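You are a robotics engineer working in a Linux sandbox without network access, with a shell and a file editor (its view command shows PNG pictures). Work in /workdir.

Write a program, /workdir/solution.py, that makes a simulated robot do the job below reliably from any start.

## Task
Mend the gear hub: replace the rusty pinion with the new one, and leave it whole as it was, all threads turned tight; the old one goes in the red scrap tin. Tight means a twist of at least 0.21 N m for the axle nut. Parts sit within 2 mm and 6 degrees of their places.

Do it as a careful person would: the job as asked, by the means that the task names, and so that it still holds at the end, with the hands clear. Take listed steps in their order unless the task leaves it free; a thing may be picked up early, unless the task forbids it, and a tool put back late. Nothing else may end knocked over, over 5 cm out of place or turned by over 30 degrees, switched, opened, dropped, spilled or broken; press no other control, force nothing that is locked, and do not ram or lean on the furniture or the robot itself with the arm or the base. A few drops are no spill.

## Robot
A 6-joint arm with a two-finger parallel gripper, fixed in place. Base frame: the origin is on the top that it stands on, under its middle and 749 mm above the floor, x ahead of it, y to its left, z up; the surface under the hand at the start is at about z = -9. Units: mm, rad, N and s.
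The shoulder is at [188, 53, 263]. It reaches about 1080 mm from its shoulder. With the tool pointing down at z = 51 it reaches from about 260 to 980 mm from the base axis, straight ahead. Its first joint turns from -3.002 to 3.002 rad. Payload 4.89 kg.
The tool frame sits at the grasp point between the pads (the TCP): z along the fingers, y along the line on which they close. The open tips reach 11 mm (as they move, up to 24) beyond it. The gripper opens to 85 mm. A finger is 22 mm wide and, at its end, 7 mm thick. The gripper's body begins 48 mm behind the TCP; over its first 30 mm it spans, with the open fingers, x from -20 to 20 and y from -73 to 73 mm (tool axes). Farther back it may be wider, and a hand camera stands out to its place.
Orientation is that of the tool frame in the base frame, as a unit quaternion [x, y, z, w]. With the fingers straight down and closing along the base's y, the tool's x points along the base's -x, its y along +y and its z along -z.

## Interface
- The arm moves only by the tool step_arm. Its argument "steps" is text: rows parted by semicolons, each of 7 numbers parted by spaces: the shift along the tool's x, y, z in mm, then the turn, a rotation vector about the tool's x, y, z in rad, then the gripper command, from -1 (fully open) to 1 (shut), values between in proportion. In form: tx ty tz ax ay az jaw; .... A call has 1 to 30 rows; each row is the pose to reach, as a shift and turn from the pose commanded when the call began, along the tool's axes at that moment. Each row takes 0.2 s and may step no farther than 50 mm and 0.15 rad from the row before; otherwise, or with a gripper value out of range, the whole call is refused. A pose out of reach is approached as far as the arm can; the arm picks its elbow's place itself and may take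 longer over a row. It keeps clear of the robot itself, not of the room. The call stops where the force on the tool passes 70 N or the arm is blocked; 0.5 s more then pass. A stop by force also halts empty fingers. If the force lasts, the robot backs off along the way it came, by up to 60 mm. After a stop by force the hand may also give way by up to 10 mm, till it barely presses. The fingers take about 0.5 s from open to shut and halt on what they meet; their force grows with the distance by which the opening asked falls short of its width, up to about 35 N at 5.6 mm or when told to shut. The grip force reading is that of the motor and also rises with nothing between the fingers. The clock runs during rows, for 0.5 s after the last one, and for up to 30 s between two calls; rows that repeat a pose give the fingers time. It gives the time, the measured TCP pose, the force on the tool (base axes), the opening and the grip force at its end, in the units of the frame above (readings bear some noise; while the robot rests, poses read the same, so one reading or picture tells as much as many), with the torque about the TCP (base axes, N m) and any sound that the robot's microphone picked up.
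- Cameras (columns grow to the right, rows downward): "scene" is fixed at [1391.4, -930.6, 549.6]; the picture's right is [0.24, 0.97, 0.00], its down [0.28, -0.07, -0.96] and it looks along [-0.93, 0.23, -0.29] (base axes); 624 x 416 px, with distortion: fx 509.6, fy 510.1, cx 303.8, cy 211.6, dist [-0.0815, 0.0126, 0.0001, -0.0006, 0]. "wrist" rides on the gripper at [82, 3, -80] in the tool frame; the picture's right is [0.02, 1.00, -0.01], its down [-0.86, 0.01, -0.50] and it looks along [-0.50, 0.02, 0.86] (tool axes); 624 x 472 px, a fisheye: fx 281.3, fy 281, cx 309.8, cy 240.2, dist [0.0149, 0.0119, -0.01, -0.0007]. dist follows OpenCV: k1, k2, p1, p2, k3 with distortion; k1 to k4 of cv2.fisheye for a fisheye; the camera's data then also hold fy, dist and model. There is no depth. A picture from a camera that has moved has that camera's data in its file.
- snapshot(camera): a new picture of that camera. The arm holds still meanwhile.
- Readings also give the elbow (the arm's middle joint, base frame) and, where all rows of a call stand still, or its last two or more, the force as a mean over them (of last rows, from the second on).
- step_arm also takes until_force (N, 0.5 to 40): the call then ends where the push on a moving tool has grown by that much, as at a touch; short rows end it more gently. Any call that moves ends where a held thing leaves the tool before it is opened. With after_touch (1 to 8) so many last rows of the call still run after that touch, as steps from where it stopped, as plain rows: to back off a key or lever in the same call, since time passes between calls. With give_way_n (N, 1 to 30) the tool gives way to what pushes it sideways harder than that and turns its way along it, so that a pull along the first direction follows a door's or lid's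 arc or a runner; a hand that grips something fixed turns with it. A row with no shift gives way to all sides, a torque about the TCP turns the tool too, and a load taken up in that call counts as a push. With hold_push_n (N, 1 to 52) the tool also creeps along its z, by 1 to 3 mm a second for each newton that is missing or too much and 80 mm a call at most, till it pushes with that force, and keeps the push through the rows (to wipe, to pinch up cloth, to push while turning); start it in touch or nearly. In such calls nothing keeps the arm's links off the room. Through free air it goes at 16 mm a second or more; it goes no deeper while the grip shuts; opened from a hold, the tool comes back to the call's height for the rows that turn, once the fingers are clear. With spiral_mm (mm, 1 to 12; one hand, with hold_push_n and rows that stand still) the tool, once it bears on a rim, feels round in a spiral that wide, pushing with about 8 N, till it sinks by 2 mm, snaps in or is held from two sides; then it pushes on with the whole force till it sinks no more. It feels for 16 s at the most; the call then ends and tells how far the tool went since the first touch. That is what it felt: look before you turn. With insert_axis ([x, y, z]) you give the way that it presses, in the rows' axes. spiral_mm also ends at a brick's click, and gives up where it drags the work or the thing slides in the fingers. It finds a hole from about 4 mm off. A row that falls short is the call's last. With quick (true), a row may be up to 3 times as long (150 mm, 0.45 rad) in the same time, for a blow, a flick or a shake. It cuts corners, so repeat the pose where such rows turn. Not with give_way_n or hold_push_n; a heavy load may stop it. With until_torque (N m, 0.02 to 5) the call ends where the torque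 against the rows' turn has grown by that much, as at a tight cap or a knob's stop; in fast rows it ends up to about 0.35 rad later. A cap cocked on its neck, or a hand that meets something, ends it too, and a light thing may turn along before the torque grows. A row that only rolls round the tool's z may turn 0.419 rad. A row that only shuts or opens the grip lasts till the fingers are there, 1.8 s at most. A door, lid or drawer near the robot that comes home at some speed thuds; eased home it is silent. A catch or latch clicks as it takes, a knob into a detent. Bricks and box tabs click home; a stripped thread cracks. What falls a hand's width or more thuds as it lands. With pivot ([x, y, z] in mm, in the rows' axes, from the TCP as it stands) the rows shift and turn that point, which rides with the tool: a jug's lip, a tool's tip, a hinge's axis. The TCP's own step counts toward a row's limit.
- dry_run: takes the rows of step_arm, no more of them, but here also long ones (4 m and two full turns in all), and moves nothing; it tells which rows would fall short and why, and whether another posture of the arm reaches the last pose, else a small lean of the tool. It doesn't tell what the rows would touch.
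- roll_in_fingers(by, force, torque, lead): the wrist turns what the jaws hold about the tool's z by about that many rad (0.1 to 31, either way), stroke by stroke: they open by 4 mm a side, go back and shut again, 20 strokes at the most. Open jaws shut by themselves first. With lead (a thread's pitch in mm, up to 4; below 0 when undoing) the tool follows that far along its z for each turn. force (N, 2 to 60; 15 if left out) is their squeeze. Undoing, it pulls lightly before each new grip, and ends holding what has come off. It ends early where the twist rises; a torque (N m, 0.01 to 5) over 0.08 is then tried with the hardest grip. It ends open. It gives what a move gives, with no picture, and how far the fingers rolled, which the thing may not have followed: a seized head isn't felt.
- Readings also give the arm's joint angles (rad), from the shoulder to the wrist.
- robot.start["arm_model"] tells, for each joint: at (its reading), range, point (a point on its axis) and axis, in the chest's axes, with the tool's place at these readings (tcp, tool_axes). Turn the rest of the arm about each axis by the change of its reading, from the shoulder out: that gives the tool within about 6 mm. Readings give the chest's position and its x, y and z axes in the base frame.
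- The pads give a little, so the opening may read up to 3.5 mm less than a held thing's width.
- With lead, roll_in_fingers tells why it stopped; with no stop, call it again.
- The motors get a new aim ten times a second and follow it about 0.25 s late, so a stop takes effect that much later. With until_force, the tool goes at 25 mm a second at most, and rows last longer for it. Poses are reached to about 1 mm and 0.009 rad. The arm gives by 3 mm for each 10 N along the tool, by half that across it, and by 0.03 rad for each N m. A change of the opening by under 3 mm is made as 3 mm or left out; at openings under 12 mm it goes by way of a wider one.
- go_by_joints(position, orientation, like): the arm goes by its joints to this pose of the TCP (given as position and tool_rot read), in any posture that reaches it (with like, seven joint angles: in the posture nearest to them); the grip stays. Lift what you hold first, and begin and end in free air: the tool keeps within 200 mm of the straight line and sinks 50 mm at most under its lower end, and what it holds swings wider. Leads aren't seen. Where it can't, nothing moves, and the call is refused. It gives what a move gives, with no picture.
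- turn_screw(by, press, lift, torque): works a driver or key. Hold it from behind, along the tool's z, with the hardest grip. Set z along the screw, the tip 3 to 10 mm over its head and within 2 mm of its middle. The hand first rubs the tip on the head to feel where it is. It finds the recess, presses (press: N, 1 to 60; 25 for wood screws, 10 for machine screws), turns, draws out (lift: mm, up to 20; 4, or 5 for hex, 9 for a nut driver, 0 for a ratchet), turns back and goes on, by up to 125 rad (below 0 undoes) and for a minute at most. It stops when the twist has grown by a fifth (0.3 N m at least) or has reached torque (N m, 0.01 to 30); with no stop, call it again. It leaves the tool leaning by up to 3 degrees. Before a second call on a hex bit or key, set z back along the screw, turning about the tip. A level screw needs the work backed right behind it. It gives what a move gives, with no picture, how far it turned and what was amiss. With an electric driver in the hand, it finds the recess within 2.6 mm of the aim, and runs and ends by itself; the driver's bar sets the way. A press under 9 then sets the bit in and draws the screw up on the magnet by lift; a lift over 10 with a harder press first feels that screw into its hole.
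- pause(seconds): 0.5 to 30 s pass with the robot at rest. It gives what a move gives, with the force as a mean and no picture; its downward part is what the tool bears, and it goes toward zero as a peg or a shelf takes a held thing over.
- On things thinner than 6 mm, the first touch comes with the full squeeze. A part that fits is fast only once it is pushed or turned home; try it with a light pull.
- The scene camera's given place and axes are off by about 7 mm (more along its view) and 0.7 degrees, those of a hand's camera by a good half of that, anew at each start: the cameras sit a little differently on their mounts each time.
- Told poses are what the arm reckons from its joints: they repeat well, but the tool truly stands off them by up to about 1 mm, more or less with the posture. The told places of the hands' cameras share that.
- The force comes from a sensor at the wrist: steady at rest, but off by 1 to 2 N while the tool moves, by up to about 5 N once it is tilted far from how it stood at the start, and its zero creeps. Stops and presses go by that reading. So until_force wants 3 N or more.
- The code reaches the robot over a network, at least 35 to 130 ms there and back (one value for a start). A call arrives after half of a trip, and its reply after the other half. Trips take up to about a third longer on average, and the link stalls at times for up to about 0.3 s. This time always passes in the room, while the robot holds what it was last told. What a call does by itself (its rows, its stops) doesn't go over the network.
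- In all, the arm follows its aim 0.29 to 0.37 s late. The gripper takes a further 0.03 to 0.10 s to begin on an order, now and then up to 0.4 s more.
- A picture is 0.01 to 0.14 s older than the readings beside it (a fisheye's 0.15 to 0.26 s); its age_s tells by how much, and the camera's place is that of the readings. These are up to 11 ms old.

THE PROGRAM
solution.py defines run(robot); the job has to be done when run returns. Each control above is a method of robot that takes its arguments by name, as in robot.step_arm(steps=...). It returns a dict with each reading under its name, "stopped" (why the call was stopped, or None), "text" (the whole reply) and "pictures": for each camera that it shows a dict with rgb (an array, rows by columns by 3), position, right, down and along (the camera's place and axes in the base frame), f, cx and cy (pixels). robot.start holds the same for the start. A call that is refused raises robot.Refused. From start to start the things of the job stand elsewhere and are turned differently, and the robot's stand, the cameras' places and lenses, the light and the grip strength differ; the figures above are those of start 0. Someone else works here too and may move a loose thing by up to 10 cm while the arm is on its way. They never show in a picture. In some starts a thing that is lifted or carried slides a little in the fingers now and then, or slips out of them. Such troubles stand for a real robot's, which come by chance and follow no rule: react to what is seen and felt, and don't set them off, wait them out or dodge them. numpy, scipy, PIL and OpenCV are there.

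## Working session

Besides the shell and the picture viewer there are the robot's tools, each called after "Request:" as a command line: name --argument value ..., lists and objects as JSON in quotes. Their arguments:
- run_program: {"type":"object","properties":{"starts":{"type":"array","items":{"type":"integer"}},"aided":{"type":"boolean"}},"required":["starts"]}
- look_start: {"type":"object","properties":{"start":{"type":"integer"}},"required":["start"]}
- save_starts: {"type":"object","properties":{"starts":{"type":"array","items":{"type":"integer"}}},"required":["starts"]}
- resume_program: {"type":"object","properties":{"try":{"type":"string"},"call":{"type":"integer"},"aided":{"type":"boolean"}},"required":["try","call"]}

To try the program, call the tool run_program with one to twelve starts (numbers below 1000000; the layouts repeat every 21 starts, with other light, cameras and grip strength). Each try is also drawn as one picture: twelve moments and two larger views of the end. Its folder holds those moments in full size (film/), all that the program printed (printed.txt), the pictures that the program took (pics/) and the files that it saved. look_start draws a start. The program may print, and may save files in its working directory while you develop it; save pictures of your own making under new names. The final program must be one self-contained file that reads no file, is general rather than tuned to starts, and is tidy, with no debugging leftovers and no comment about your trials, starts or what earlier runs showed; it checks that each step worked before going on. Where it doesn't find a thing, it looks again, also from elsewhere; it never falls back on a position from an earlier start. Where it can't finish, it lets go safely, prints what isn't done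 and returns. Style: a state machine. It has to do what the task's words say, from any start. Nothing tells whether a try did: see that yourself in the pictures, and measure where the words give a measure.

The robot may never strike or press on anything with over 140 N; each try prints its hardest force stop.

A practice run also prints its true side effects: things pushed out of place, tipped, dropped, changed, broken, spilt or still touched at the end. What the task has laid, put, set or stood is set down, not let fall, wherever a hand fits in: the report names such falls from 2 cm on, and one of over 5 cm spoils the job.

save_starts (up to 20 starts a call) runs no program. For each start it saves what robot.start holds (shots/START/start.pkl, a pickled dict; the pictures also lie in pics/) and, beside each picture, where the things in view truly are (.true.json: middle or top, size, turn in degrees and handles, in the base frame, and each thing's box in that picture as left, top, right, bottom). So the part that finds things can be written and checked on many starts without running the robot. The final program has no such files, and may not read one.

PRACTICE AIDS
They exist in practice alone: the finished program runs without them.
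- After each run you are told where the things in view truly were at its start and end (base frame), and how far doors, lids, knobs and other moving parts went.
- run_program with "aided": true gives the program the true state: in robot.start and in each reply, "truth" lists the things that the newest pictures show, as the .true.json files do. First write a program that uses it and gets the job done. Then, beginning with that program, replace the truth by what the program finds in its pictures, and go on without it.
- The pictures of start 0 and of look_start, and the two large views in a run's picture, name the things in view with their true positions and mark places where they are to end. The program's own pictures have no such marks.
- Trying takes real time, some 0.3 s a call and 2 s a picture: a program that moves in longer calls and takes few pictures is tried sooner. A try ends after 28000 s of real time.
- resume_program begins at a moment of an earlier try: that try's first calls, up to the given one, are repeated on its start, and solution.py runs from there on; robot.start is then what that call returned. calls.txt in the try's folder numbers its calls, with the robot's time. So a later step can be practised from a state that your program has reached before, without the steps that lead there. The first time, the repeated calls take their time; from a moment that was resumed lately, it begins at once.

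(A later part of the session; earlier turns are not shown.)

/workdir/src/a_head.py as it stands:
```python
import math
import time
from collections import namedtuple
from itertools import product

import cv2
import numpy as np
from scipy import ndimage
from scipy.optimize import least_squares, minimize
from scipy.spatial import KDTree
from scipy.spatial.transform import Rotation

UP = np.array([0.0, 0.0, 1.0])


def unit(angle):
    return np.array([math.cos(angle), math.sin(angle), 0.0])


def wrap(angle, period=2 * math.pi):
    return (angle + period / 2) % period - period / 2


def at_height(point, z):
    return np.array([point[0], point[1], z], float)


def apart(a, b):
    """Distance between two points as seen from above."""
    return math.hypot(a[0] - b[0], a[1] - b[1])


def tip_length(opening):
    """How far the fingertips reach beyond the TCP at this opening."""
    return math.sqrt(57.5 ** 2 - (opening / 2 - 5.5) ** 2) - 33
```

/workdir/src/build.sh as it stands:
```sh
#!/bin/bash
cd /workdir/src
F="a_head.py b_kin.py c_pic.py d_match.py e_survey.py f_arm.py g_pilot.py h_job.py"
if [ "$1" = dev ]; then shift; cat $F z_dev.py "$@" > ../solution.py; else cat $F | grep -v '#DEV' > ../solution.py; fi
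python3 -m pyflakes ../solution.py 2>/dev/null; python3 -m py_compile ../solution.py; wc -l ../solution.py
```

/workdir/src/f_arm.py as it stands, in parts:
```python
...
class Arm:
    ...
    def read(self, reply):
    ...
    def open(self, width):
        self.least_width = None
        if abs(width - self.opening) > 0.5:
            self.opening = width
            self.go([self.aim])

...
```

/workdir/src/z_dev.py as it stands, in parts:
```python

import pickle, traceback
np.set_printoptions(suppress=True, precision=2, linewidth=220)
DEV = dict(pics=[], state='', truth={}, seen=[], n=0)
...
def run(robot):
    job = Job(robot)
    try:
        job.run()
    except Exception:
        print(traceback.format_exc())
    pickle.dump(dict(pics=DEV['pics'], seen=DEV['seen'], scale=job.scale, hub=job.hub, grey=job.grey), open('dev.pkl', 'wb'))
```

```bash
cd /workdir && cat src/c_pic.py src/d_match.py src/e_survey.py; cat dev/off.py
```

```text
class Picture:
    """A picture with the pose and lens of its camera, and the hand as it stood."""

    def __init__(self, data, hand=None, opening=85.0):
        self.rgb = data["rgb"].astype(np.float32)
        self.lens = data
        self.hand, self.opening = hand, opening
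        self.place = self.told_place = np.array(data["position"], float)
        self.axes = self.told_axes = np.column_stack([data["right"], data["down"], data["along"]])

    def correct(self, mount):
        """Apply a shift and turn (tool axes) of the camera on its bracket."""
        R = self.hand.R
        self.place = self.told_place + R @ mount[:3]
        self.axes = R @ Rotation.from_rotvec(mount[3:]).as_matrix() @ R.T @ self.told_axes
        return self

    def project(self, points):
        x, y, z = np.moveaxis((points - self.place) @ self.axes, -1, 0)
        k = self.lens["dist"]
        r = np.hypot(x, y) + 1e-6
        t = np.arctan2(r, z)
        if self.lens["model"] == "fisheye":
            t2 = t * t
            bent = np.where(t < 1.1, t * (1 + t2 * (k[0] + t2 * (k[1] + t2 * (k[2] + t2 * k[3])))), 9)
        else:
            a = np.tan(np.minimum(t, 0.8))
            bent = np.where(t < 0.8, a * (1 + a * a * (k[0] + a * a * k[1])), 9)
        return np.stack([self.lens["f"] * x * bent / r + self.lens["cx"],
                         self.lens["fy"] * y * bent / r + self.lens["cy"]], -1)

    def colours(self, points):
        """Colours at a two-dimensional array of points."""
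        uv = self.project(points).astype(np.float32)
        return cv2.remap(self.rgb, uv, None, cv2.INTER_CUBIC, borderMode=cv2.BORDER_REPLICATE).clip(0, 255)

    def shows(self, points):
        """Which points lie in the frame and not behind the hand."""
        uv = self.project(points)
        seen = ((uv > 1) & (uv < np.array(self.rgb.shape[1::-1]) - 2)).all(-1)
        if self.hand is None:
            return seen
        eye = self.hand.R.T @ (self.place - self.hand.p)
        dx, dy, dz = np.moveaxis((points - self.place) @ self.hand.R, -1, 0)
        for face in (-13, 13):
            t = (face - eye[0]) / np.minimum(dx, -1e-3)
            out = abs(eye[1] + t * dy) - self.opening / 2
            back = tip_length(self.opening) - (eye[2] + t * dz)
            finger = (back > -5) & (out > -5 - np.maximum(0, back - 35)) & (out < 14 + 0.5 * back)
            seen &= ~finger & (eye[2] + t * dz > -42)
        return seen


def level_grid(middle, half, cell):
    """Points of a level square; rows run along y, columns along x."""
    steps = np.arange(-round(half / cell), round(half / cell) + 1) * cell
    x, y = np.meshgrid(steps, steps)
    return np.dstack([x, y, 0 * x]) + middle


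def mosaic(pictures, grid):
    """The median colour that the pictures give each point; black where none shows it."""
    seen = np.array([p.shows(grid) for p in pictures])
    layers = np.sort(np.where(seen[..., None], [p.colours(grid) for p in pictures], np.inf), axis=0)
    count = seen.sum(0)[None, ..., None]
    low, high = (np.take_along_axis(layers, k, 0)[0] for k in (np.maximum(count - 1, 0) // 2, count // 2))
    return np.where(count[0] > 0, (low + high) / 2, 0).astype(np.float32)


Rim = namedtuple("Rim", "height radius teeth depth", defaults=(0, 0.0))
Sighting = namedtuple("Sighting", "score foot phase scale")


def edge_field(picture, middle, half, cell):
    """Edges on a level plane: doubled direction, of length 1 on the locally strongest edge."""
    grid = level_grid(middle, half, cell)
    shade = cv2.GaussianBlur(np.sqrt(picture.colours(grid) + 30), (0, 0), 0.55 / cell)
    along_y, along_x = np.gradient(shade, cell, axis=(0, 1))
    energy = (along_x ** 2 + along_y ** 2).sum(-1)
    strongest = cv2.GaussianBlur(ndimage.maximum_filter(energy, round(1.6 / cell) * 2 + 1), (0, 0), 0.5 / cell)
    return ((along_x + 1j * along_y) ** 2).sum(-1) / (strongest + 0.02) * picture.shows(grid)


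def outline(rim, phase, scale):
    """Points of a rim as complex numbers, and their doubled normals."""
    angle = np.linspace(0, 2 * math.pi, 144, endpoint=False)
    radius = rim.radius + rim.depth * np.tanh(1.5 * np.cos(rim.teeth * angle))
    points = scale * radius * np.exp(1j * (angle + phase))
    tangent = np.roll(points, -1) - np.roll(points, 1)
    return points, -(tangent / abs(tangent)) ** 2


def match(picture, rims, foot, reach, scales, taken=()):
    """The best place for an upright part with these rims, within reach of foot and off the taken posts."""
    cell = 0.8
    half = reach + max(scales) * max(r.radius + r.depth for r in rims) + 2
    teeth = max(r.teeth for r in rims)
    fields = [edge_field(picture, foot + UP * r.height * np.mean(scales), half, cell) for r in rims]
    grid = level_grid(foot, half, cell)
    outside = np.linalg.norm(grid - foot, axis=-1) > reach
    for other, radius, _ in taken:
        outside |= np.linalg.norm((grid - other)[..., :2], axis=-1) < radius
    peaks = []
    for scale in scales:
        for phase in np.arange(6) * math.pi / (3 * teeth) if teeth else [0.0]:
            total = 0
            for rim, field in zip(rims, fields):
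                points, normals = outline(rim, phase, scale / cell)
                n = math.ceil(abs(points).max())
                kernel = np.zeros((2 * n + 1, 2 * n + 1), np.complex64)
                np.add.at(kernel, (points.imag.round().astype(int) + n, points.real.round().astype(int) + n), normals)
                total += sum(cv2.filter2D(np.float32(f(field)), -1, f(kernel)) for f in (np.real, np.imag))
            total[outside] = -np.inf
            best = np.unravel_index(total.argmax(), total.shape)
            peaks.append(Sighting(total[best], grid[best], phase, scale))
    return refine(picture, rims, max(peaks, key=lambda p: p.score), len(scales) > 1)


def refine(picture, rims, rough, free_scale):
    """Slide, turn and, if allowed, grow the rims until they lie on the edges."""
    cell = 0.3
    fields = [edge_field(picture, rough.foot + UP * r.height * rough.scale, 1.05 * rough.scale * r.radius + 5, cell)
              for r in rims]

    def varied(v):
        return rough.foot + [v[0], v[1], 0], rough.phase + 0.05 * v[2], rough.scale + 0.03 * v[3] * free_scale

    def misfit(v):
        fits = []
        for rim, field in zip(rims, fields):
            points, normals = outline(rim, *varied(v)[1:])
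            at = np.array([points.imag + v[1], points.real + v[0]]) / cell + len(field) // 2
            fits.append((ndimage.map_coordinates(field, at, order=1) * normals.conj()).real.mean())
        return -np.mean(fits)

    simplex = np.vstack([np.zeros(4), 0.4 * np.eye(4)])
    best = minimize(misfit, np.zeros(4), method="Nelder-Mead",
                    options=dict(initial_simplex=simplex, xatol=np.inf, fatol=1e-4))
    return Sighting(-best.fun, *varied(best.x))


def calibrate(pictures, rim, top):
    """From views of one level circle near top: the camera's mount, the circle's middle and its scale."""
    mount, scales, reach = np.zeros(6), np.arange(0.88, 1.25, 0.05), 25
    flat = [rim._replace(height=0)]
    compass = np.array([unit(k * math.pi / 2) for k in range(4)])
    for _ in range(2):
        views = []
        for picture in pictures:
            seen = match(picture.correct(mount), flat, top, reach, scales)
            if seen.score > 0.4:
                rays = seen.foot + seen.scale * rim.radius * compass - picture.place
                views.append((picture, rays @ picture.axes, np.linalg.norm(rays[0]) / 1500))

        def misses(v):
            out = [v[:3] / 4, v[3:6] / 0.008]
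            for picture, rays, blur in views:
                rays = rays @ picture.correct(v[:6]).axes.T
                hits = picture.place + rays * (v[8] - picture.place[2]) / rays[:, 2:]
                out.append((np.linalg.norm(hits - v[6:9], axis=1) - v[9] * rim.radius) / blur)
            return np.concatenate(out)

        if len(views) < 0.7 * len(pictures):
            return None
        fit = least_squares(misses, np.r_[mount, top, np.mean(scales)], loss="soft_l1", x_scale="jac")
        mount, top, scale = fit.x[:6], fit.x[6:9], fit.x[9]
        scales, reach = [scale - 0.01, scale + 0.01], 4
    print(len(views), np.percentile(abs(fit.fun[6:]),[50,90,100]).round(2))  #DEV
    return (mount, top, scale) if np.percentile(abs(fit.fun), 80) < 3 else None


def tinted(image, grey, colour):
    """Which pixels have this colour, judged against the table's grey."""
    r, g, b = np.moveaxis((image + 8) / (grey + 8), -1, 0)
    return {"blue": (b > 1.45 * r) & (b > 1.2 * g),
            "red": (r > 1.75 * g) & (r * b > 1.4 * g * g),
            "green": (g > 1.2 * r) & (g > 1.22 * b),
            "brass": (r > 1.8 * b) & (g > 1.5 * b) & (r > g)}[colour].astype(np.float32)


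def disc_mean(mask, radius):
    n = 2 * round(radius) + 1
    disc = cv2.getStructuringElement(cv2.MORPH_ELLIPSE, (n, n)).astype(np.float32)
    return cv2.filter2D(mask, -1, disc / disc.sum())


def patchiness(mask, radius):
    """High in the middle of a patch of this radius that has nothing like it around."""
    around = (2.25 * disc_mean(mask, 1.95 * radius) - disc_mean(mask, 1.3 * radius)) / 1.25
    return disc_mean(mask, radius) - 3 * around


def find_nut(pictures, middle, half):
    """Roughly where a brass nut stands high over a blue holder, or None."""
    cell = 4.0
    low, high = (level_grid(at_height(middle, z), half, cell) for z in (8, 112))
    base, crown = mosaic(pictures, low), mosaic(pictures, high)
    grey = np.median(base[base.any(-1)], axis=0)
    score = (patchiness(tinted(base, grey, "blue"), 85 / cell).clip(0)
             * patchiness(tinted(crown, grey, "brass"), 16 / cell).clip(0))
    print('nut score %.2f' % score.max())  #DEV
    return high.reshape(-1, 3)[score.argmax()] if score.max() > 0.02 else None


def find_tray(pictures, middle, half, grey, colour, least):
    """The corners of the tin or the dish on the level plane through middle, or None."""
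    cell = 3.0
    grid = level_grid(middle, half, cell)
    mask = cv2.morphologyEx(tinted(mosaic(pictures, grid), grey, colour), cv2.MORPH_OPEN, np.ones((3, 3)))
    score = patchiness(mask, 62 / cell)
    print(colour, 'score %.2f' % score.max())  #DEV
    if score.max() < least:
        return None
    points = grid[mask > 0]
    points = points[np.linalg.norm(points - grid.reshape(-1, 3)[score.argmax()], axis=1) < 85]
    return cv2.boxPoints(cv2.minAreaRect(np.float32(points[:, :2])))


def bare_table(pictures, hub):
    """A grid on the table and, for each point, how far the even, empty top reaches around it."""
    cell = 2.5
    grid = level_grid(hub, 420, cell)
    shade = cv2.GaussianBlur(np.log(mosaic(pictures, grid) + 8), (0, 0), 1.5)
    slopes = np.array(np.gradient(shade, cell, axis=(0, 1)))
    light = np.linalg.norm(slopes.mean(-1), axis=0)
    hue = np.linalg.norm(slopes - slopes.mean(-1, keepdims=True), axis=(0, 3))
    labels = ndimage.label(ndimage.binary_opening(light + 3 * hue < 0.011, iterations=6))[0]
    beside = labels[(abs(np.linalg.norm(grid - hub, axis=-1) - 125) < 10) & (labels > 0)]
    even = np.isin(labels, np.flatnonzero(np.bincount(beside) > 0.1 * len(beside)))
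    return grid, ndimage.distance_transform_edt(np.pad(even, 1))[1:-1, 1:-1] * cell


def standing_points(picture, others, table):
    """Points well above the table and the area of each, from the picture's patches as two others see them."""
    a, b = np.meshgrid(np.linspace(-1.05, 1.05, 280), np.linspace(-0.8, 0.7, 200))
    t = np.hypot(a, b)
    rays = np.dstack([a * np.sin(t) / t, b * np.sin(t) / t, np.cos(t)]) @ picture.axes.T

    def patches(view, points):
        grey = view.colours(points).mean(-1)
        mean = cv2.blur(grey, (7, 7))
        return grey, mean, np.sqrt(abs(cv2.blur(grey * grey, (7, 7)) - mean ** 2) + 1)

    grey, mean, spread = patches(picture, picture.place + 500 * rays)
    ranges = 1 / np.linspace(1 / 1400, 1 / 170, 64)
    likeness = np.ones((len(ranges), *grey.shape), np.float32)
    for layer, distance in zip(likeness, ranges):
        for other in others:
            g, m, s = patches(other, picture.place + distance * rays)
            np.minimum(layer, (cv2.blur(grey * g, (7, 7)) - mean * m) / (spread * s), out=layer)
    best = likeness.argmax(0)
    rival = np.where(abs(np.arange(len(ranges))[:, None, None] - best) > 2, likeness, -1).max(0)
    points = picture.place + ranges[best][..., None] * rays
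    sure = (likeness.max(0) > np.maximum(0.75, rival + 0.15)) & (spread > 6) & (ranges[best] < 850)
    for view in [picture, *others]:
        sure &= view.shows(points)
    sure &= points[..., 2] > table + 45
    return np.c_[points[sure], (0.0075 * ranges[best][sure]) ** 2]


def leaflet_face(points, hub):
    """Points all over the leaflet, a board that leans back by 30 degrees, from some points on it."""
    slope, width, height = math.tan(math.pi / 6), 420, 265
    x, y, h = (points - hub).T

    def board(angle):
        depth = x * math.cos(angle) + y * math.sin(angle) - slope * h
        votes, bins = np.histogram(depth, np.arange(-300, 700, 4))
        foot = bins[ndimage.gaussian_filter1d(votes * 1.0, 1.5).argmax()] + 2
        return np.exp(-((depth - foot) / 8) ** 2).sum(), angle, foot, abs(depth - foot) < 8

    _, angle, foot, on = max(map(board, np.radians(np.arange(360))), key=lambda b: b[0])
    along = unit(angle + math.pi / 2)
    places = np.sort((points[on] - hub) @ along)
    places = max(np.split(places, np.flatnonzero(np.diff(places) > 120) + 1), key=len)
    print('leaflet', len(places), np.degrees(angle) - 90, foot, places[[0, -1]].round())  #DEV
    if len(places) < 60:
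        return np.zeros((0, 3))
    away = np.sign(places.mean())
    near = np.percentile(places * away, 1) - 10
    return np.array([hub + (foot + slope * z) * unit(angle) + away * (near + w) * along + z * UP
                     for z in np.linspace(0, height, 18) for w in np.linspace(0, width, 24)])


def obstacles(pictures, hub):
    """A search tree of points that fill the leaflet and whatever else stands tall around the hub."""
    found = np.vstack([standing_points(pictures[k - 1], [pictures[k - 2], pictures[k]], hub[2])
                       for k in range(len(pictures))])
    cells, index = np.unique((found[:, :3] / 8).round() * 8, axis=0, return_inverse=True)
    area = np.bincount(index.ravel(), found[:, 3])
    backing = np.array([area[near].sum() for near in KDTree(cells).query_ball_point(cells, 25)])
    foreign = (to_stand(cells) > 30) & (np.linalg.norm((cells - hub)[:, :2], axis=1) > 90)
    beyond_arm = np.linalg.norm((cells - COLUMN)[:, :2], axis=1) > 280
    tops = np.vstack([leaflet_face(cells[foreign & (backing > 100)], hub), cells[foreign & beyond_arm & (backing > 400)]])
    filled = [at_height(top, z) for top in tops for z in np.arange(top[2], hub[2], -20)]
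    return KDTree(filled) if filled else None


import sys, glob, pickle; sys.path.insert(0,'/workdir/dev')
from cam0 import grid as sheet, load
def src(*names):
    return ''.join(open(f'/workdir/src/{n}.py').read() for n in names)
from collections import namedtuple
Pose=namedtuple('Pose','p R flip')
STARTS=[0, 1, 2, 3, 4, 6, 7, 8, 9, 11, 14, 19]
def data(s,run='016'):
    D=pickle.load(open(f'/workdir/runs/{run}_start{s}/data.pkl','rb')); T={}
    for d in D: T.update(d['truth'])
    return D,T
```

```bash
cd /workdir/src && python3 - <<'E'
s=open('z_dev.py').read()
s=s.replace("import pickle, traceback\n","import pickle, traceback, builtins\nLOG = open('log.txt', 'w')\ndef print(*a):\n    builtins.print(*a, file=LOG, flush=True)\n")
s=s.replace("    pickle.dump(dict(pics","    builtins.print('left', [(p.name, g) for p, g in job.plan][:2], 'clock', job.arm.reply['clock'])\n    pickle.dump(dict(pics")
open('z_dev.py','w').write(s)
E
./build.sh dev
```

```text
1324 ../solution.py
```

Request:
run_program --starts '[0,4,8,1]' --aided true

```text
start 0: the program ran to its end; ended at 187 s after 133 calls; force stops 0; side effects: none; picture: runs/017_start0/film.png
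truly, at the start (base frame, mm): hub holder middle [128.0, -559.0, 53.0], turned 106.0 degrees; new pinion middle [40.0, -396.0, 3.0], turned -83.0 degrees; hub shell middle [128.0, -559.0, 49.0], turned 106.0 degrees; sprocket middle [128.0, -559.0, 90.0], turned 106.0 degrees; axle nut middle [128.0, -559.0, 103.0], turned -88.0 degrees; hub scrap top [292.0, -665.0, -5.0], turned 111.0 degrees; red scrap tin middle [292.0, -665.0, 6.0], turned 111.0 degrees
truly, at the end (base frame, mm): hub holder middle [128.0, -559.0, 53.0], turned 106.0 degrees; new pinion middle [40.0, -396.0, 3.0], turned -83.0 degrees; hub shell middle [128.0, -559.0, 49.0], turned 106.0 degrees; sprocket carrier middle [128.0, -559.0, 82.0], turned 106.0 degrees; sprocket middle [128.0, -559.0, 90.0], turned 106.0 degrees; axle nut middle [64.0, -638.0, -3.0], turned 64.0 degrees; hub scrap top [292.0, -665.0, -5.0], turned 111.0 degrees; red scrap tin middle [292.0, -665.0, 6.0], turned 111.0 degrees; green spares dish middle [46.0, -389.0, -4.0], turned 113.0 degrees; leaflet middle [229.0, -906.0, 116.0], turned 135.0 degrees; orange half middle [-155.0, -905.0, 172.0], turned -173.0 degrees; orange dish middle [-183.0, -930.0, 158.0], turned -138.0 degrees; orange half middle [-210.0, -955.0, 172.0], turned -102.0 degrees
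left [('nut', 'table'), ('sprocket', 'table')] clock 186.6

start 4: the program ran to its end; ended at 566 s after 295 calls; force stops 0; side effects: none; picture: runs/017_start4/film.png
truly, at the start (base frame, mm): hub holder middle [151.0, 398.0, 55.0], turned -78.0 degrees; new pinion middle [216.0, 226.0, 6.0], turned -161.0 degrees; hub shell middle [151.0, 398.0, 51.0], turned -78.0 degrees; sprocket carrier middle [151.0, 398.0, 83.0], turned -78.0 degrees; sprocket middle [151.0, 398.0, 91.0], turned -78.0 degrees; axle nut middle [151.0, 398.0, 104.0], turned 140.0 degrees; hub scrap top [152.0, 649.0, -2.0], turned -108.0 degrees; reamer middle [756.0, 241.0, 329.0], turned to -0.0 degrees (shut 0.0, open 360.0); citrus press middle [755.0, 247.0, 283.0], turned -175.0 degrees; orange half middle [662.0, 550.0, 175.0], turned -30.0 degrees; green spares dish middle [210.0, 229.0, 0.0], turned -104.0 degrees; orange dish middle [701.0, 553.0, 162.0], turned 5.0 degrees; orange half middle [739.0, 556.0, 175.0], turned 40.0 degrees; orange t-shirt middle [298.0, -66.0, 31.0], its own corners (two of the hem, then the upper outer ends) [[231.0, -60.0, -4.0], [296.0, -46.0, -4.0], [322.0, -132.0, 15.0], [239.0, -13.0, -5.0]], the middle of its top edge [396.0, -97.0, -4.0], 15% lying open
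truly, at the end (base frame, mm): hub holder middle [151.0, 398.0, 55.0], turned -78.0 degrees; new pinion middle [216.0, 226.0, 6.0], turned -161.0 degrees; hub shell middle [151.0, 398.0, 51.0], turned -78.0 degrees; sprocket carrier middle [151.0, 398.0, 83.0], turned -78.0 degrees; sprocket middle [151.0, 398.0, 91.0], turned -78.0 degrees; axle nut middle [241.0, 518.0, 0.0], turned -151.0 degrees; hub scrap top [152.0, 649.0, -2.0], turned -108.0 degrees; red scrap tin middle [152.0, 649.0, 8.0], turned -108.0 degrees; green spares dish middle [210.0, 229.0, 0.0], turned -104.0 degrees; orange half middle [662.0, 550.0, 175.0], turned -30.0 degrees; leaflet middle [361.0, 827.0, 117.0], turned -98.0 degrees
truly, parts that move: reamer turns from 0 (shut) to 360 (open) degrees: -0 at the start, -0 to -0 on the way, -0 at the end; press arm turns from 0 (shut) to 75 (open) degrees: 74.7 at the start, 74.7 to 74.7 on the way, 74.7 at the end
left [('sprocket', 'table'), ('carrier', 'table')] clock 565.7

start 8: the program ran to its end; ended at 613 s after 340 calls; force stops 0; side effects: none; picture: runs/017_start8/film.png
truly, at the start (base frame, mm): hub holder middle [484.0, -507.0, 53.0], turned -8.0 degrees; new pinion middle [736.0, -457.0, 5.0], turned -109.0 degrees; hub shell middle [484.0, -507.0, 49.0], turned -8.0 degrees; sprocket middle [484.0, -507.0, 88.0], turned -8.0 degrees; axle nut middle [484.0, -507.0, 99.0], turned -8.0 degrees; hub scrap top [292.0, -395.0, -3.0], turned -2.0 degrees; leaflet middle [321.0, -184.0, 120.0], turned 4.0 degrees; red scrap tin middle [292.0, -395.0, 8.0], turned -2.0 degrees
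truly, at the end (base frame, mm): hub holder middle [484.0, -507.0, 53.0], turned -8.0 degrees; new pinion middle [736.0, -457.0, 5.0], turned -109.0 degrees; hub shell middle [484.0, -507.0, 49.0], turned -8.0 degrees; sprocket carrier middle [484.0, -507.0, 80.0], turned -8.0 degrees; sprocket middle [484.0, -507.0, 88.0], turned -8.0 degrees; axle nut middle [603.0, -613.0, -1.0], turned 113.0 degrees; hub scrap top [292.0, -395.0, -3.0], turned -2.0 degrees; green spares dish middle [716.0, -456.0, -1.0], turned 29.0 degrees; red scrap tin middle [292.0, -395.0, 8.0], turned -2.0 degrees
left [('sprocket', 'table'), ('carrier', 'table')] clock 612.8

start 1: the program ran to its end; ended at 593 s after 305 calls; force stops 0; side effects: none; picture: runs/017_start1/film.png
truly, at the start (base frame, mm): hub holder middle [322.0, -155.0, 57.0], turned -138.0 degrees; new pinion middle [84.0, -243.0, 9.0], turned -60.0 degrees; hub shell middle [322.0, -155.0, 53.0], turned -138.0 degrees; sprocket middle [322.0, -155.0, 93.0], turned -138.0 degrees; axle nut middle [322.0, -155.0, 105.0], turned 20.0 degrees; hub scrap top [541.0, -159.0, 1.0], turned -174.0 degrees; green spares dish middle [96.0, -242.0, 3.0], turned 166.0 degrees; orange half middle [416.0, -701.0, 179.0], turned -122.0 degrees
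truly, at the end (base frame, mm): hub holder middle [322.0, -155.0, 57.0], turned -138.0 degrees; new pinion middle [84.0, -243.0, 9.0], turned -60.0 degrees; hub shell middle [322.0, -155.0, 53.0], turned -138.0 degrees; sprocket carrier middle [322.0, -155.0, 85.0], turned -138.0 degrees; sprocket middle [322.0, -155.0, 93.0], turned -138.0 degrees; axle nut middle [442.0, -19.0, 3.0], turned -102.0 degrees; hub scrap top [541.0, -159.0, 1.0], turned -174.0 degrees; red scrap tin middle [541.0, -159.0, 11.0], turned -174.0 degrees
left [('sprocket', 'table'), ('carrier', 'table')] clock 592.3
```

```bash
cd /workdir/runs; cut -c1-200 017_start0/log.txt | head -190
```

```text
== find_hub
    . 2 n8  p[ 368.1 -396.5  359.8] e[-0.2  0.1 -0.2] h-128 F[0.4, 0.0, -0.4] T-0.01 w85.1 q6 -2.09 
    . 6 n15  p[ 368.  -396.6  359.5] e[-0.3  0.  -0.5] h112 F[0.0, 0.4, -0.5] T-0.01 w85.1 q6 0.00 
    . 10 n15  p[ 368.  -396.6  359.7] e[-0.3  0.  -0.3] h-8 F[0.1, 0.1, -0.3] T-0.01 w85.1 q6 2.10 
nut score 0.10
== look_over_table
    . 14 n10  p[ 131.5 -553.1  349.9] e[-0.5 -0.5 -0.1] h-74 F[-0.1, 0.9, 0.1] T0.0 w85.1 q6 2.75 
    . 16 n8  p[ 132.  -552.7  399.7] e[-0.  -0.1 -0.3] h-29 F[-0.1, 0.3, -0.5] T0.0 w85.1 q6 1.96 
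    . 19 n8  p[ 132.2 -552.9  350.1] e[ 0.2 -0.3  0.1] h16 F[-0.2, 0.2, 0.3] T0.0 w85.1 q6 1.18 
    . 22 n8  p[ 132.2 -552.4  399.5] e[ 0.2  0.2 -0.5] h61 F[-0.4, 0.3, -0.3] T-0.01 w85.1 q6 0.39 
    . 24 n8  p[ 132.3 -552.5  349.7] e[ 0.3  0.1 -0.3] h106 F[-0.2, 0.0, 0.0] T-0.01 w85.1 q6 -0.39 
    . 27 n8  p[ 132.3 -552.7  399.1] e[ 0.3 -0.1 -0.9] h151 F[-0.2, -0.2, -0.7] T0.0 w85.1 q6 -1.18 
    . 30 n8  p[ 132.1 -552.8  349.7] e[ 0.1 -0.2 -0.3] h-164 F[0.3, 0.2, -0.4] T-0.01 w85.1 q6 -1.97 
    . 32 n8  p[ 132.1 -552.1  399.6] e[ 0.1  0.5 -0.4] h-119 F[-0.1, 0.0, -0.6] T-0.01 w85.1 q6 -2.75 
nut score 0.22
== measure_hub
    . 34 n1  p[ 132.1 -552.1  399.6] e[ 0.1  0.5 -0.4] h-119 F[-0.1, -0.3, -0.6] T0.0 w60.5 q6 -2.75 
    . 37 n12  p[ 128.6 -560.1  169.8] e[ 0.6  0.5 -0.2] h-157 F[0.0, 0.2, 0.0] T0.0 w60.5 q6 -2.09 
    . 41 n15  p[ 128.5 -560.2  169.8] e[ 0.5  0.4 -0.2] h83 F[-0.1, 0.4, 0.1] T0.01 w60.5 q6 0.01 
    . 45 n15  p[ 128.6 -560.4  169.4] e[ 0.6  0.2 -0.6] h-37 F[0.3, 0.2, -0.3] T0.01 w60.5 q6 2.10 
    . 47 n4  p[  67.7 -515.3  169.8] e[-0.3  0.4 -0.2] h-37 F[0.2, 0.5, -0.5] T0.0 w60.5 q6 1.97 
12 [1.03 2.28 4.16]
    . 50 n1  p[  68.  -515.4  169.8] e[ 0.   0.3 -0.2] h-37 F[0.1, 0.1, -0.7] T-0.01 w0.0 q6 1.97 
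    . 51 n4  p[ 127.9 -559.1  163.5] e[ 0.6 -0.3  0.1] h-37 F[-0.1, 0.5, -0.7] T0.0 w0.0 q6 2.10 
    . 52 n2 until_f=5 p[ 127.5 -558.6  157.9] e[ 0.2  0.2 -0.2] h-37 F[0.3, -0.1, -0.1] T0.01 w0.0 q6 2.10 
    . 53 n1  p[ 127.4 -558.5  157.9] e[ 0.3  0.5 -0.4] h-37 F[0.2, 0.1, -0.2] T0.0 w0.0 q6 2.10 
    . 54 n1  p[ 127.4 -558.5  157.9] e[ 0.5  0.7 -0.6] h-36 F[0.0, 0.1, -0.3] T0.0 w0.0 q6 2.09 
    . 55 n1  p[ 127.  -559.7  159.1] e[ 0.2 -0.2  0.4] h-37 F[0.2, 0.6, -0.4] T0.0 w0.0 q6 2.09 
    . 60 n28 until_f=4 p[ 127.1 -559.8  139.7] e[0. 0. 0.] h-37 F[0.1, 0.2, 0.4] T-0.01 w0.0 q6 2.09 stopped in row 22: the force on the tool changed by as much 
felt -5.39
    . 61 n1  p[ 127.  -559.4  143.9] e[-0.1  0.4  0.2] h-37 F[0.4, 0.4, -0.4] T0.0 w0.0 q6 2.09 
    . 62 n1  p[ 127.1 -559.4  143.9] e[0.  0.4 0.2] h-37 F[0.4, 0.0, -0.7] T0.0 w14.1 q6 2.09 
    . 63 n2 until_f=5 p[ 127.4 -558.3  137.3] e[ 0.1  0.5 -0.6] h-37 F[0.2, 0.0, -0.4] T0.01 w14.1 q6 2.09 
    . 64 n1  p[ 126.8 -559.2  138.5] e[-0.4  0.1 -0.1] h-37 F[0.2, 0.1, -0.2] T0.0 w14.1 q6 2.09 
    . 64 n1  p[ 127.2 -558.4  137.6] e[-0.4  0.4 -0.4] h-37 F[-0.1, -0.3, -0.1] T0.0 w14.1 q6 2.09 
    . 65 n1  p[ 127.2 -558.4  137.6] e[-0.5  0.8 -0.8] h-37 F[-0.5, -0.2, -0.4] T0.0 w14.1 q6 2.09 
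    . 68 n12 until_f=4 p[ 126.9 -559.1  133.7] e[0. 0. 0.] h-37 F[0.1, 0.3, 0.5] T0.01 w14.1 q6 2.09 stopped in row 8: the force on the tool changed by as much a
felt 0.76
    . 68 n1  p[ 127.2 -558.7  138.1] e[0.3 0.4 0.4] h-37 F[-0.2, 0.1, -1.0] T-0.01 w14.1 q6 2.09 
hub [ 127.28 -558.78  -10.49] scale 1.0409763411744426 nut 109.21956854720034 mount [ 1.45  2.37  4.16  0.01 -0.01 -0.  ]
    . 70 n4 until_f=20 p[ 127.3 -558.9  157.1] e[0.4 0.2 0. ] h-37 F[0.2, 0.1, -0.8] T-0.02 w14.1 q6 2.09 
== make_plan
leaflet 676 134.0 74 [112. 496.]
red score 0.73
green score 0.70
== locate nut
    . 76 n1  p[ 127.3 -558.9  156.8] e[ 0.4  0.2 -0.3] h-37 F[0.2, 0.6, -0.5] T-0.01 w41.9 q6 2.09 
    . 79 n8  p[ 131.5 -484.7  158.9] e[ 0.4  0.7 -0.3] h-90 F[0.1, -0.3, -0.2] T0.01 w41.9 q6 3.01 
  seen 0.72 moved [-0.2  -0.16] phase 1.3 pic 15 [('axle nut', [-0.9, 0.1, -0.6], -88.0, 0)]
== grasp nut
    . 81 n4  p[ 127.3 -559.1  157. ] e[ 0.2 -0.2 -0.1] h-90 F[-0.1, 0.2, -0.3] T0.0 w41.9 q6 3.02 
    . 82 n4 until_f=8 p[ 127.4 -559.   138.8] e[ 0.3 -0.1 -0.1] h-90 F[-0.1, 0.7, 0.0] T0.01 w41.9 q6 3.02 
    . 83 n1  p[ 127.3 -559.   138.8] e[ 0.5 -0.1 -0.2] h-90 F[-0.2, 0.6, -0.5] T0.01 w41.9 q6 3.02 
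    . 84 n1  p[ 127.5 -558.9  138.9] e[ 1.  -0.1 -0.1] h-90 F[-0.1, 0.7, -0.6] T0.01 w41.9 q6 3.01 
    . 85 n1  p[ 126.2 -558.6  138.9] e[ 0.1  0.3 -0.1] h-90 F[0.1, -0.4, -0.5] T0.01 w41.9 q6 3.02 
    . 87 n8 until_f=5 p[ 126.2 -559.   124. ] e[ 0.1 -0.1  0.1] h-90 F[-0.2, 0.5, -0.1] T0.0 w41.9 q6 3.02 
    . 88 n1  p[ 127.5 -558.3  123.9] e[0.5 0.5 0.3] h-90 F[0.4, 0.1, -0.2] T-0.01 w41.9 q6 3.02 
    . 89 n1  p[ 127.3 -559.2  122.9] e[ 0.7  0.3 -0.5] h-90 F[0.1, 0.4, -0.4] T0.0 w41.9 q6 3.02 
    . 90 n1  p[ 126.3 -558.7  123.8] e[-0.   0.5 -0.4] h-90 F[-0.2, -0.2, -0.6] T0.0 w41.9 q6 3.02 
    . 91 n1  p[ 127.6 -559.   124.1] e[ 1.3  0.2 -0.1] h-90 F[2.6, -0.7, -0.4] T0.01 w29.4 q6 3.02 
== unscrew nut
    . 92 n1  p[ 126.6 -558.7  124.2] e[ 0.3  0.5 -0. ] h-90 F[0.1, 0.5, -0.4] T-0.01 w41.9 q6 3.01 
    . 93 n1  p[ 127.8 -558.2  124. ] e[0.7 0.7 0.3] h-90 F[0.0, -0.1, -0.1] T-0.01 w41.9 q6 3.02 
    . 94 n1  p[ 127.8 -558.2  124. ] e[0.7 0.7 0.3] h-83 F[-0.2, 0.3, -0.5] T-0.01 w41.9 q6 2.90 
    . 95 n1  p[ 126.6 -559.3  122.9] e[ 0.2  0.4 -0.5] h-83 F[-0.1, 0.1, -0.2] T-0.01 w41.9 q6 2.90 
    . 96 n1  p[ 126.9 -558.7  124. ] e[ 0.1  0.6 -0.3] h-83 F[0.0, 0.1, -0.5] T0.01 w41.9 q6 2.90 
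    . 97 n1  p[ 127.8 -558.9  124. ] e[0.8 0.7 0. ] h-83 F[0.0, 0.0, 0.1] T0.0 w41.9 q6 2.90 
    . 98 n1  p[ 127.3 -559.   124.1] e[0.3 0.6 0.1] h-83 F[0.4, 0.2, 0.0] T-0.01 w30.1 q6 2.90 
    . 102 n15  p[ 127.4 -558.6  124.8] e[ 0.4  1.  -0.1] h-111 F[1.1, 4.2, 1.0] T-0.03 w29.4 q6 -2.90 
    . 103 n2  p[ 127.3 -558.6  124.8] e[ 0.3  1.  -2.6] h-111 F[1.2, 2.9, -4.6] T-0.03 w29.4 q6 -2.90 
    . 104 n1  p[ 127.3 -558.6  124.8] e[ 0.3  1.  -0.1] h-111 F[1.4, 4.4, 0.5] T-0.03 w29.4 q6 -2.90 
    . 106 n1  p[ 127.4 -558.6  124.8] e[ 0.4  1.  -0.1] h-111 F[0.4, 0.5, -0.3] T-0.01 w41.9 q6 -2.90 
    . 106 n1  p[ 127.5 -558.4  124. ] e[ 0.4  0.5 -0.4] h-111 F[-0.1, 0.7, -0.6] T-0.01 w41.9 q6 -2.90 
    . 110 n15  p[ 127.5 -558.5  124.1] e[ 0.4  0.4 -0.3] h-83 F[0.7, 0.4, -0.6] T-0.01 w41.9 q6 2.90 
    . 111 n1  p[ 126.4 -559.   124.8] e[-0.3  0.4  0.1] h-83 F[0.4, 0.2, -0.5] T0.0 w41.9 q6 2.90 
    . 112 n1  p[ 127.8 -558.8  123.8] e[ 0.5  0.5 -0.6] h-83 F[0.3, 0.3, -0.8] T0.0 w41.9 q6 2.90 
    . 113 n1  p[ 127.  -558.5  124.7] e[ 0.4  1.  -0.3] h-83 F[0.3, 0.3, -0.7] T0.0 w41.9 q6 2.89 
    . 114 n1  p[ 127.5 -559.4  124.7] e[ 0.9  0.1 -0.3] h-83 F[1.9, -0.2, 0.7] T-0.03 w30.1 q6 2.89 
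    . 118 n15  p[ 127.2 -559.   125.6] e[ 0.6  0.5 -0.3] h-111 F[0.7, -0.1, -0.7] T-0.03 w29.4 q6 -2.90 
    . 119 n2  p[ 127.2 -559.   125.6] e[ 0.6  0.5 -2.8] h-111 F[-0.1, -0.7, -6.3] T0.03 w29.4 q6 -2.90 
    . 120 n1  p[ 127.2 -559.1  125.6] e[ 0.6  0.4 -0.3] h-111 F[-0.4, 1.2, -0.6] T0.03 w29.4 q6 -2.90 
    . 121 n1  p[ 127.3 -559.1  125.6] e[ 0.7  0.4 -0.3] h-111 F[0.0, 0.1, -0.6] T0.0 w41.9 q6 -2.90 
    . 122 n1  p[ 127.5 -558.7  124.7] e[ 0.4  0.2 -0.6] h-111 F[-0.2, 0.2, -0.3] T0.01 w41.9 q6 -2.90 
    . 125 n15  p[ 127.6 -558.7  125.2] e[ 0.5  0.2 -0.1] h-83 F[-0.1, 0.3, -0.3] T0.0 w41.9 q6 2.91 
    . 126 n1  p[ 127.5 -558.9  125.3] e[ 0.9  0.3 -0.1] h-83 F[-0.1, 0.4, -0.3] T0.0 w41.9 q6 2.90 
    . 127 n1  p[ 126.5 -558.3  125.2] e[ 0.4  0.9 -0.3] h-83 F[0.3, 0.3, -0.3] T0.0 w41.9 q6 2.90 
    . 128 n1  p[ 127.4 -560.   125.2] e[ 0.7 -0.1 -0.4] h-83 F[0.1, 0.5, -0.1] T0.0 w41.9 q6 2.90 
    . 129 n1  p[ 127.7 -559.9  125.4] e[ 1.  -0.  -0.2] h-83 F[1.6, 0.5, 0.5] T-0.01 w30.4 q6 2.90 
    . 133 n15  p[ 127.  -559.5  126. ] e[ 0.3  0.4 -0.5] h-111 F[1.1, -0.9, -0.2] T-0.02 w30.4 q6 -2.90 
    . 134 n2  p[ 127.  -559.4  126.1] e[ 0.3  0.5 -2.9] h-111 F[0.3, -1.3, -6.5] T0.02 w30.4 q6 -2.90 
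    . 135 n1  p[ 127.  -559.4  126.1] e[ 0.3  0.5 -0.4] h-111 F[0.2, 0.5, -0.7] T0.01 w30.4 q6 -2.90 
    . 136 n1  p[ 127.  -559.4  126.1] e[ 0.3  0.5 -0.4] h-111 F[0.1, 0.1, -0.3] T0.0 w41.6 q6 -2.90 
    . 137 n1  p[ 127.3 -558.6  125.2] e[ 0.2  0.3 -0.7] h-111 F[-0.1, -0.3, -0.8] T0.01 w41.6 q6 -2.90 
    . 140 n15  p[ 127.3 -558.7  125.6] e[ 0.2  0.2 -0.3] h-83 F[-0.1, 0.2, -0.6] T-0.01 w41.6 q6 2.90 
    . 141 n1  p[ 127.4 -558.7  125.6] e[ 0.5  0.5 -0.7] h-83 F[-0.1, 0.1, -0.2] T-0.01 w41.6 q6 2.90 
    . 142 n1  p[ 127.3 -558.7  125.6] e[ 0.8  0.7 -1. ] h-83 F[0.1, 0.1, -0.2] T-0.01 w41.6 q6 2.90 
    . 143 n1  p[ 127.3 -559.6  126.5] e[ 1.   0.1 -0.4] h-83 F[-0.1, 0.1, -0.4] T-0.01 w41.6 q6 2.90 
    . 144 n1  p[ 127.6 -559.6  126.6] e[ 1.3  0.1 -0.3] h-83 F[3.1, -0.5, -0.3] T-0.01 w30.7 q6 2.90 
    . 148 n15  p[ 126.9 -559.5  127.5] e[ 0.6  0.2 -0.3] h-111 F[1.4, -0.5, -0.6] T-0.03 w30.7 q6 -2.90 
    . 149 n2  p[ 126.9 -559.5  127.5] e[ 0.6  0.2 -2.8] h-111 F[0.5, -1.1, -6.0] T0.02 w30.7 q6 -2.90 
    . 150 n1  p[ 126.9 -559.5  127.5] e[ 0.6  0.2 -0.3] h-111 F[0.7, 0.6, -0.7] T0.02 w30.7 q6 -2.90 
    . 151 n1  p[ 126.9 -559.5  127.5] e[ 0.6  0.2 -0.3] h-111 F[0.5, 0.1, -0.8] T-0.01 w41.9 q6 -2.90 
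    . 152 n1  p[ 127.4 -558.8  126.4] e[ 0.3  0.1 -0.4] h-111 F[-0.2, 0.6, -0.5] T0.0 w41.9 q6 -2.90 
    . 156 n15  p[ 127.5 -558.9  126.2] e[ 0.4  0.  -0.6] h-83 F[-0.2, 0.6, -0.4] T0.0 w41.9 q6 2.90 
    . 156 n1  p[ 127.5 -558.9  127.3] e[ 0.8  0.1 -0.2] h-83 F[0.2, 0.6, -0.8] T0.0 w41.9 q6 2.90 
    . 157 n1  p[ 126.6 -558.5  126.1] e[ 0.4  0.5 -0.9] h-83 F[0.2, 0.1, 0.0] T0.0 w41.9 q6 2.91 
    . 158 n1  p[ 127.5 -559.   127.1] e[ 0.8  0.5 -0.6] h-83 F[0.0, -0.2, -0.6] T0.0 w41.9 q6 2.90 
    . 160 n1  p[ 127.5 -559.   127.1] e[ 0.8  0.5 -0.6] h-83 F[0.5, 0.5, 0.1] T-0.01 w30.7 q6 2.90 
    . 164 n15  p[ 127.4 -558.9  128.2] e[ 0.7  0.6 -0.5] h-111 F[0.5, 0.4, -0.6] T-0.01 w30.7 q6 -2.90 
    . 165 n2  p[ 127.5 -559.   130.3] e[ 0.8  0.5 -0.9] h-111 F[0.1, 0.3, -1.6] T-0.01 w30.7 q6 -2.90 
== lift nut
    . 166 n4 until_f=12 p[ 127.5 -559.   136.9] e[ 0.8  0.5 -0.3] h-111 F[0.4, 0.6, -1.7] T-0.01 w30.7 q6 -2.90 
    . 168 n5 until_f=20 p[ 127.7 -558.7  160.6] e[ 1.   0.8 -0.7] h-111 F[-0.1, 0.6, -1.4] T0.0 w30.7 q6 -2.90 
== park nut
    . 171 n11  p[  63.6 -637.7  108.4] e[ 0.4 -0.1 -0.8] h-180 F[0.2, 0.8, -0.7] T0.01 w30.7 q6 -1.78 
  true in hand [-0.35 -0.3  -1.17] tilt 0 yaw 59.0
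park: no clear way leads to the place
== back_off nut
== park nut
    . 172 n1  p[  63.6 -637.6  108.7] e[ 0.4 -0.  -0.5] h-180 F[0.3, 0.6, -1.0] T0.01 w30.7 q6 -1.78 
  true in hand [-0.35 -0.4  -0.87] tilt 0 yaw 59.0
park: no clear way leads to the place
== back_off nut
== park nut
    . 174 n1  p[  63.6 -637.6  108.7] e[ 0.4 -0.  -0.5] h-180 F[0.3, 0.4, -0.9] T0.01 w30.7 q6 -1.78 
  true in hand [-0.35 -0.4  -0.87] tilt 0 yaw 59.0
park: no clear way leads to the place
== back_off nut
== park nut
    . 175 n1  p[  63.6 -637.6  108.7] e[ 0.4 -0.  -0.5] h-180 F[0.3, 0.6, -0.9] T0.01 w30.7 q6 -1.78 
  true in hand [-0.35 -0.4  -0.87] tilt 0 yaw 59.0
park: no clear way leads to the place
== back_off nut
== park nut
    . 177 n1  p[  63.6 -637.6  108.7] e[ 0.4 -0.  -0.5] h-180 F[0.2, 0.5, -0.9] T0.0 w30.7 q6 -1.78 
  true in hand [-0.35 -0.4  -0.87] tilt 0 yaw 59.0
park: no clear way leads to the place
== back_off nut
== park nut
    . 179 n1  p[  63.6 -637.6  108.7] e[ 0.4 -0.  -0.5] h-180 F[0.3, 0.7, -0.8] T0.0 w30.7 q6 -1.78 
  true in hand [-0.35 -0.4  -0.87] tilt 0 yaw 59.0
park: no clear way leads to the place
== back_off nut
== park nut
    . 180 n1  p[  63.6 -637.6  108.7] e[ 0.4 -0.  -0.5] h-180 F[0.4, 0.6, -0.8] T0.01 w30.7 q6 -1.78 
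  true in hand [-0.35 -0.4  -0.87] tilt 0 yaw 59.0
park: no clear way leads to the place
== back_off nut
== park nut
    . 182 n1  p[  63.6 -637.6  108.7] e[ 0.4 -0.  -0.5] h-180 F[0.3, 0.9, -0.7] T0.01 w30.7 q6 -1.78 
  true in hand [-0.35 -0.4  -0.87] tilt 0 yaw 59.0
park: no clear way leads to the place
== back_off nut
== park nut
    . 183 n1  p[  63.6 -637.6  108.7] e[ 0.4 -0.  -0.5] h-180 F[0.1, 0.7, -0.8] T0.01 w30.7 q6 -1.78 
  true in hand [-0.35 -0.4  -0.87] tilt 0 yaw 59.0
park: no clear way leads to the place
== give_up nut
    . 185 n1  p[  63.6 -637.6  108.7] e[ 0.4 -0.  -0.5] h-180 F[0.3, 0.8, -0.9] T0.01 w30.7 q6 -1.78 
  true in hand [-0.35 -0.4  -0.87] tilt 0 yaw 59.0
no clear way leads to the place
    . 187 n1  p[  63.6 -637.6  108.7] e[ 0.4 -0.  -0.5] h180 F[0.4, 0.5, -0.1] T0.01 w41.9 q6 -1.77  heard: thud
Not done: nut to the table; sprocket to the table; carrier to the table; shell to the table; gear ring to the table; rusty pinion to the tin; new pinion to the hub; gear ring to the hub; shell to the 
```

```bash
cd /workdir/runs; grep -v '^    \.' 017_start4/log.txt | cut -c1-170 | head -60; for s in 8 1; do echo; grep -v '^    \.' 017_start$s/log.txt | cut -c1-170 | head -36; done
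```

```text
== find_hub
nut score 0.36
== look_over_table
nut score 0.32
== measure_hub
12 [0.96 1.85 2.67]
felt -1.54
felt 0.36
hub [151.07 397.62  -6.78] scale 1.0160648006631767 nut 109.51956854720035 mount [ 5.71 -0.12  0.49 -0.   -0.   -0.  ]
== make_plan
leaflet 312 265.0 74 [236. 578.]
red score 0.72
green score 0.62
== locate nut
  seen 0.70 moved [ 0.41 -0.08] phase 1.8 pic 15 [('axle nut', [0.5, -0.5, 0.0], 140.0, 0)]
== grasp nut
== unscrew nut
== lift nut
== park nut
  true in hand [ 0.35 -0.87  0.33] tilt 0 yaw -91.0
down 0.32
== locate sprocket
  seen 0.30 moved [ 0.39 -1.01] phase 9.4 pic 17 [('sprocket', [0.9, -1.5, -1.3], -78.0, 0)]
  seen 0.31 moved [53.95 79.76] phase 9.8 pic 18 []
  seen 0.34 moved [0.68 0.28] phase 8.9 pic 19 [('sprocket', [1.2, -0.2, -1.3], -78.0, 0)]
  seen 0.40 moved [61.52 90.87] phase 3.9 pic 20 []
  seen 0.24 moved [10.62 21.79] phase -0.2 pic 21 []
  seen 0.28 moved [17.6  14.89] phase 9.4 pic 22 []
  seen 0.42 moved [24.97 23.92] phase 5.4 pic 23 []
  seen 0.23 moved [4.11 3.2 ] phase 16.9 pic 24 []
  seen 0.24 moved [-1.55 -0.03] phase 18.0 pic 25 []
  seen 0.40 moved [-0.66  8.48] phase 10.4 pic 26 []
locate: the thing looked for isn't in sight
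== back_off sprocket
== locate sprocket
  seen 0.34 moved [-1.26  0.19] phase 9.0 pic 27 [('sprocket', [-0.8, -0.3, -1.3], -78.0, 0)]
  seen 0.30 moved [56.69 75.14] phase 17.2 pic 28 []
  seen 0.39 moved [70.7  88.09] phase -0.8 pic 29 []
  seen 0.24 moved [-70.61 -89.24] phase 9.2 pic 30 [('sprocket', [0.6, -1.6, -1.3], -78.0, 0)]
  seen 0.26 moved [ 9.19 17.32] phase 0.6 pic 31 []
  seen 0.42 moved [11.   27.78] phase 1.5 pic 32 []
  seen 0.26 moved [-0.43  7.66] phase 11.1 pic 33 []
  seen 0.23 moved [ 1.5  -0.62] phase 9.8 pic 34 []
  seen 0.39 moved [10.22  3.37] phase 10.9 pic 35 []
locate: the thing looked for isn't in sight
== back_off sprocket
== locate sprocket
  seen 0.31 moved [0.57 0.55] phase 9.5 pic 36 [('sprocket', [1.0, 0.1, -1.3], -78.0, 0)]
  seen 0.32 moved [56.88 75.51] phase 9.4 pic 37 []
  seen 0.41 moved [61.27 90.86] phase 4.3 pic 38 []
  seen 0.26 moved [-61.59 -91.73] phase 8.9 pic 39 [('sprocket', [0.2, -1.3, -1.3], -78.0, 0)]
  seen 0.28 moved [18.05 15.03] phase -0.8 pic 40 []
  seen 0.42 moved [24.72 24.19] phase 8.9 pic 41 []
  seen 0.23 moved [5.77 5.68] phase 0.6 pic 42 []
  seen 0.24 moved [-1.48 -0.08] phase 7.0 pic 43 []
  seen 0.42 moved [-0.47  8.  ] phase 16.0 pic 44 []
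locate: the thing looked for isn't in sight
== back_off sprocket
== locate sprocket
  seen 0.31 moved [-0.19 -0.54] phase 9.1 pic 45 [('sprocket', [0.3, -1.0, -1.3], -78.0, 0)]

== find_hub
nut score 0.20
== look_over_table
nut score 0.24
== measure_hub
12 [0.47 1.28 1.98]
felt 0.72
felt -0.14
hub [ 484.11 -507.38   -7.29] scale 0.98965848103977 nut 105.31956854720036 mount [ 1.48 -1.41 -1.05  0.   -0.01  0.  ]
== make_plan
leaflet 639 4.0 238 [-81. 355.]
red score 0.80
green score 0.70
== locate nut
  seen 0.69 moved [ 0.25 -0.26] phase -0.2 pic 15 [('axle nut', [0.4, -0.6, 0.1], -8.0, 0)]
== grasp nut
== unscrew nut
== lift nut
== park nut
  true in hand [-0.74  0.21 -0.57] tilt 0 yaw 113.0
down -0.48
== locate sprocket
  seen 0.32 moved [-0.34 -1.04] phase -1.6 pic 17 [('sprocket', [0.0, -1.7, -1.2], -8.0, 0)]
  seen 0.32 moved [-0.96  1.56] phase -1.5 pic 18 [('sprocket', [-0.6, 0.9, -1.2], -8.0, 0)]
  seen 0.41 moved [ 90.9  -76.33] phase 4.4 pic 19 []
  seen 0.26 moved [-91.09  77.96] phase -2.0 pic 20 [('sprocket', [0.2, 1.0, -1.2], -8.0, 0)]
  seen 0.29 moved [ 15.59 -17.39] phase 11.1 pic 21 []
  seen 0.40 moved [ 20.78 -25.21] phase 0.8 pic 22 []
  seen 0.22 moved [ 3.   -5.18] phase 13.2 pic 23 []
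  seen 0.24 moved [ 0.15 -1.69] phase 14.3 pic 24 []
  seen 0.45 moved [ 8.22 -0.84] phase 17.3 pic 25 []
locate: the thing looked for isn't in sight
== back_off sprocket
== locate sprocket
  seen 0.34 moved [0.12 1.2 ] phase -1.4 pic 26 [('sprocket', [0.5, 0.6, -1.2], -8.0, 0)]
  seen 0.25 moved [0.69 0.97] phase 18.1 pic 27 [('sprocket', [1.1, 0.3, -1.2], -8.0, 0)]

== find_hub
nut score 0.24
== look_over_table
nut score 0.24
== measure_hub
12 [0.69 1.65 3.06]
felt 3.42
felt -0.04
hub [ 322.09 -154.46   -3.41] scale 0.999820305703982 nut 110.51956854720035 mount [ 0.55  1.7  -3.51 -0.01 -0.01 -0.  ]
== make_plan
leaflet 142 202.0 278 [ 35. 441.]
red score 0.70
green score 0.34
== locate nut
  seen 0.75 moved [0.05 0.18] phase 1.0 pic 15 [('axle nut', [0.1, 0.7, -0.8], 20.0, 0)]
== grasp nut
== unscrew nut
== lift nut
== park nut
  true in hand [ 0.14  0.07 -0.58] tilt 1 yaw -101.0
down -0.67
== locate sprocket
  seen 0.31 moved [ 0.42 -1.02] phase 8.9 pic 17 [('sprocket', [0.6, -0.3, -0.4], -138.0, 0)]
  seen 0.30 moved [-0.88  0.1 ] phase 8.9 pic 18 [('sprocket', [-0.7, 0.8, -0.4], -138.0, 0)]
  seen 0.30 moved [-0.42 -0.88] phase 8.9 pic 19 [('sprocket', [-0.3, -0.2, -0.4], -138.0, 0)]
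  seen 0.29 moved [-0.85  0.99] phase 9.2 pic 20 [('sprocket', [-0.7, 1.7, -0.4], -138.0, 0)]
  seen 0.40 moved [ 85.19 100.53] phase 14.9 pic 21 []
  seen 0.23 moved [20.02 18.66] phase 10.0 pic 22 []
  seen 0.24 moved [23.81 26.28] phase 10.1 pic 23 []
  seen 0.42 moved [29.2  25.85] phase -1.0 pic 24 []
  seen 0.22 moved [6.3  3.33] phase 14.6 pic 25 []
  seen 0.24 moved [2.83 8.13] phase -0.0 pic 26 []
  seen 0.42 moved [2.54 3.86] phase -0.0 pic 27 []
locate: the thing looked for isn't in sight
== back_off sprocket
== locate sprocket
```

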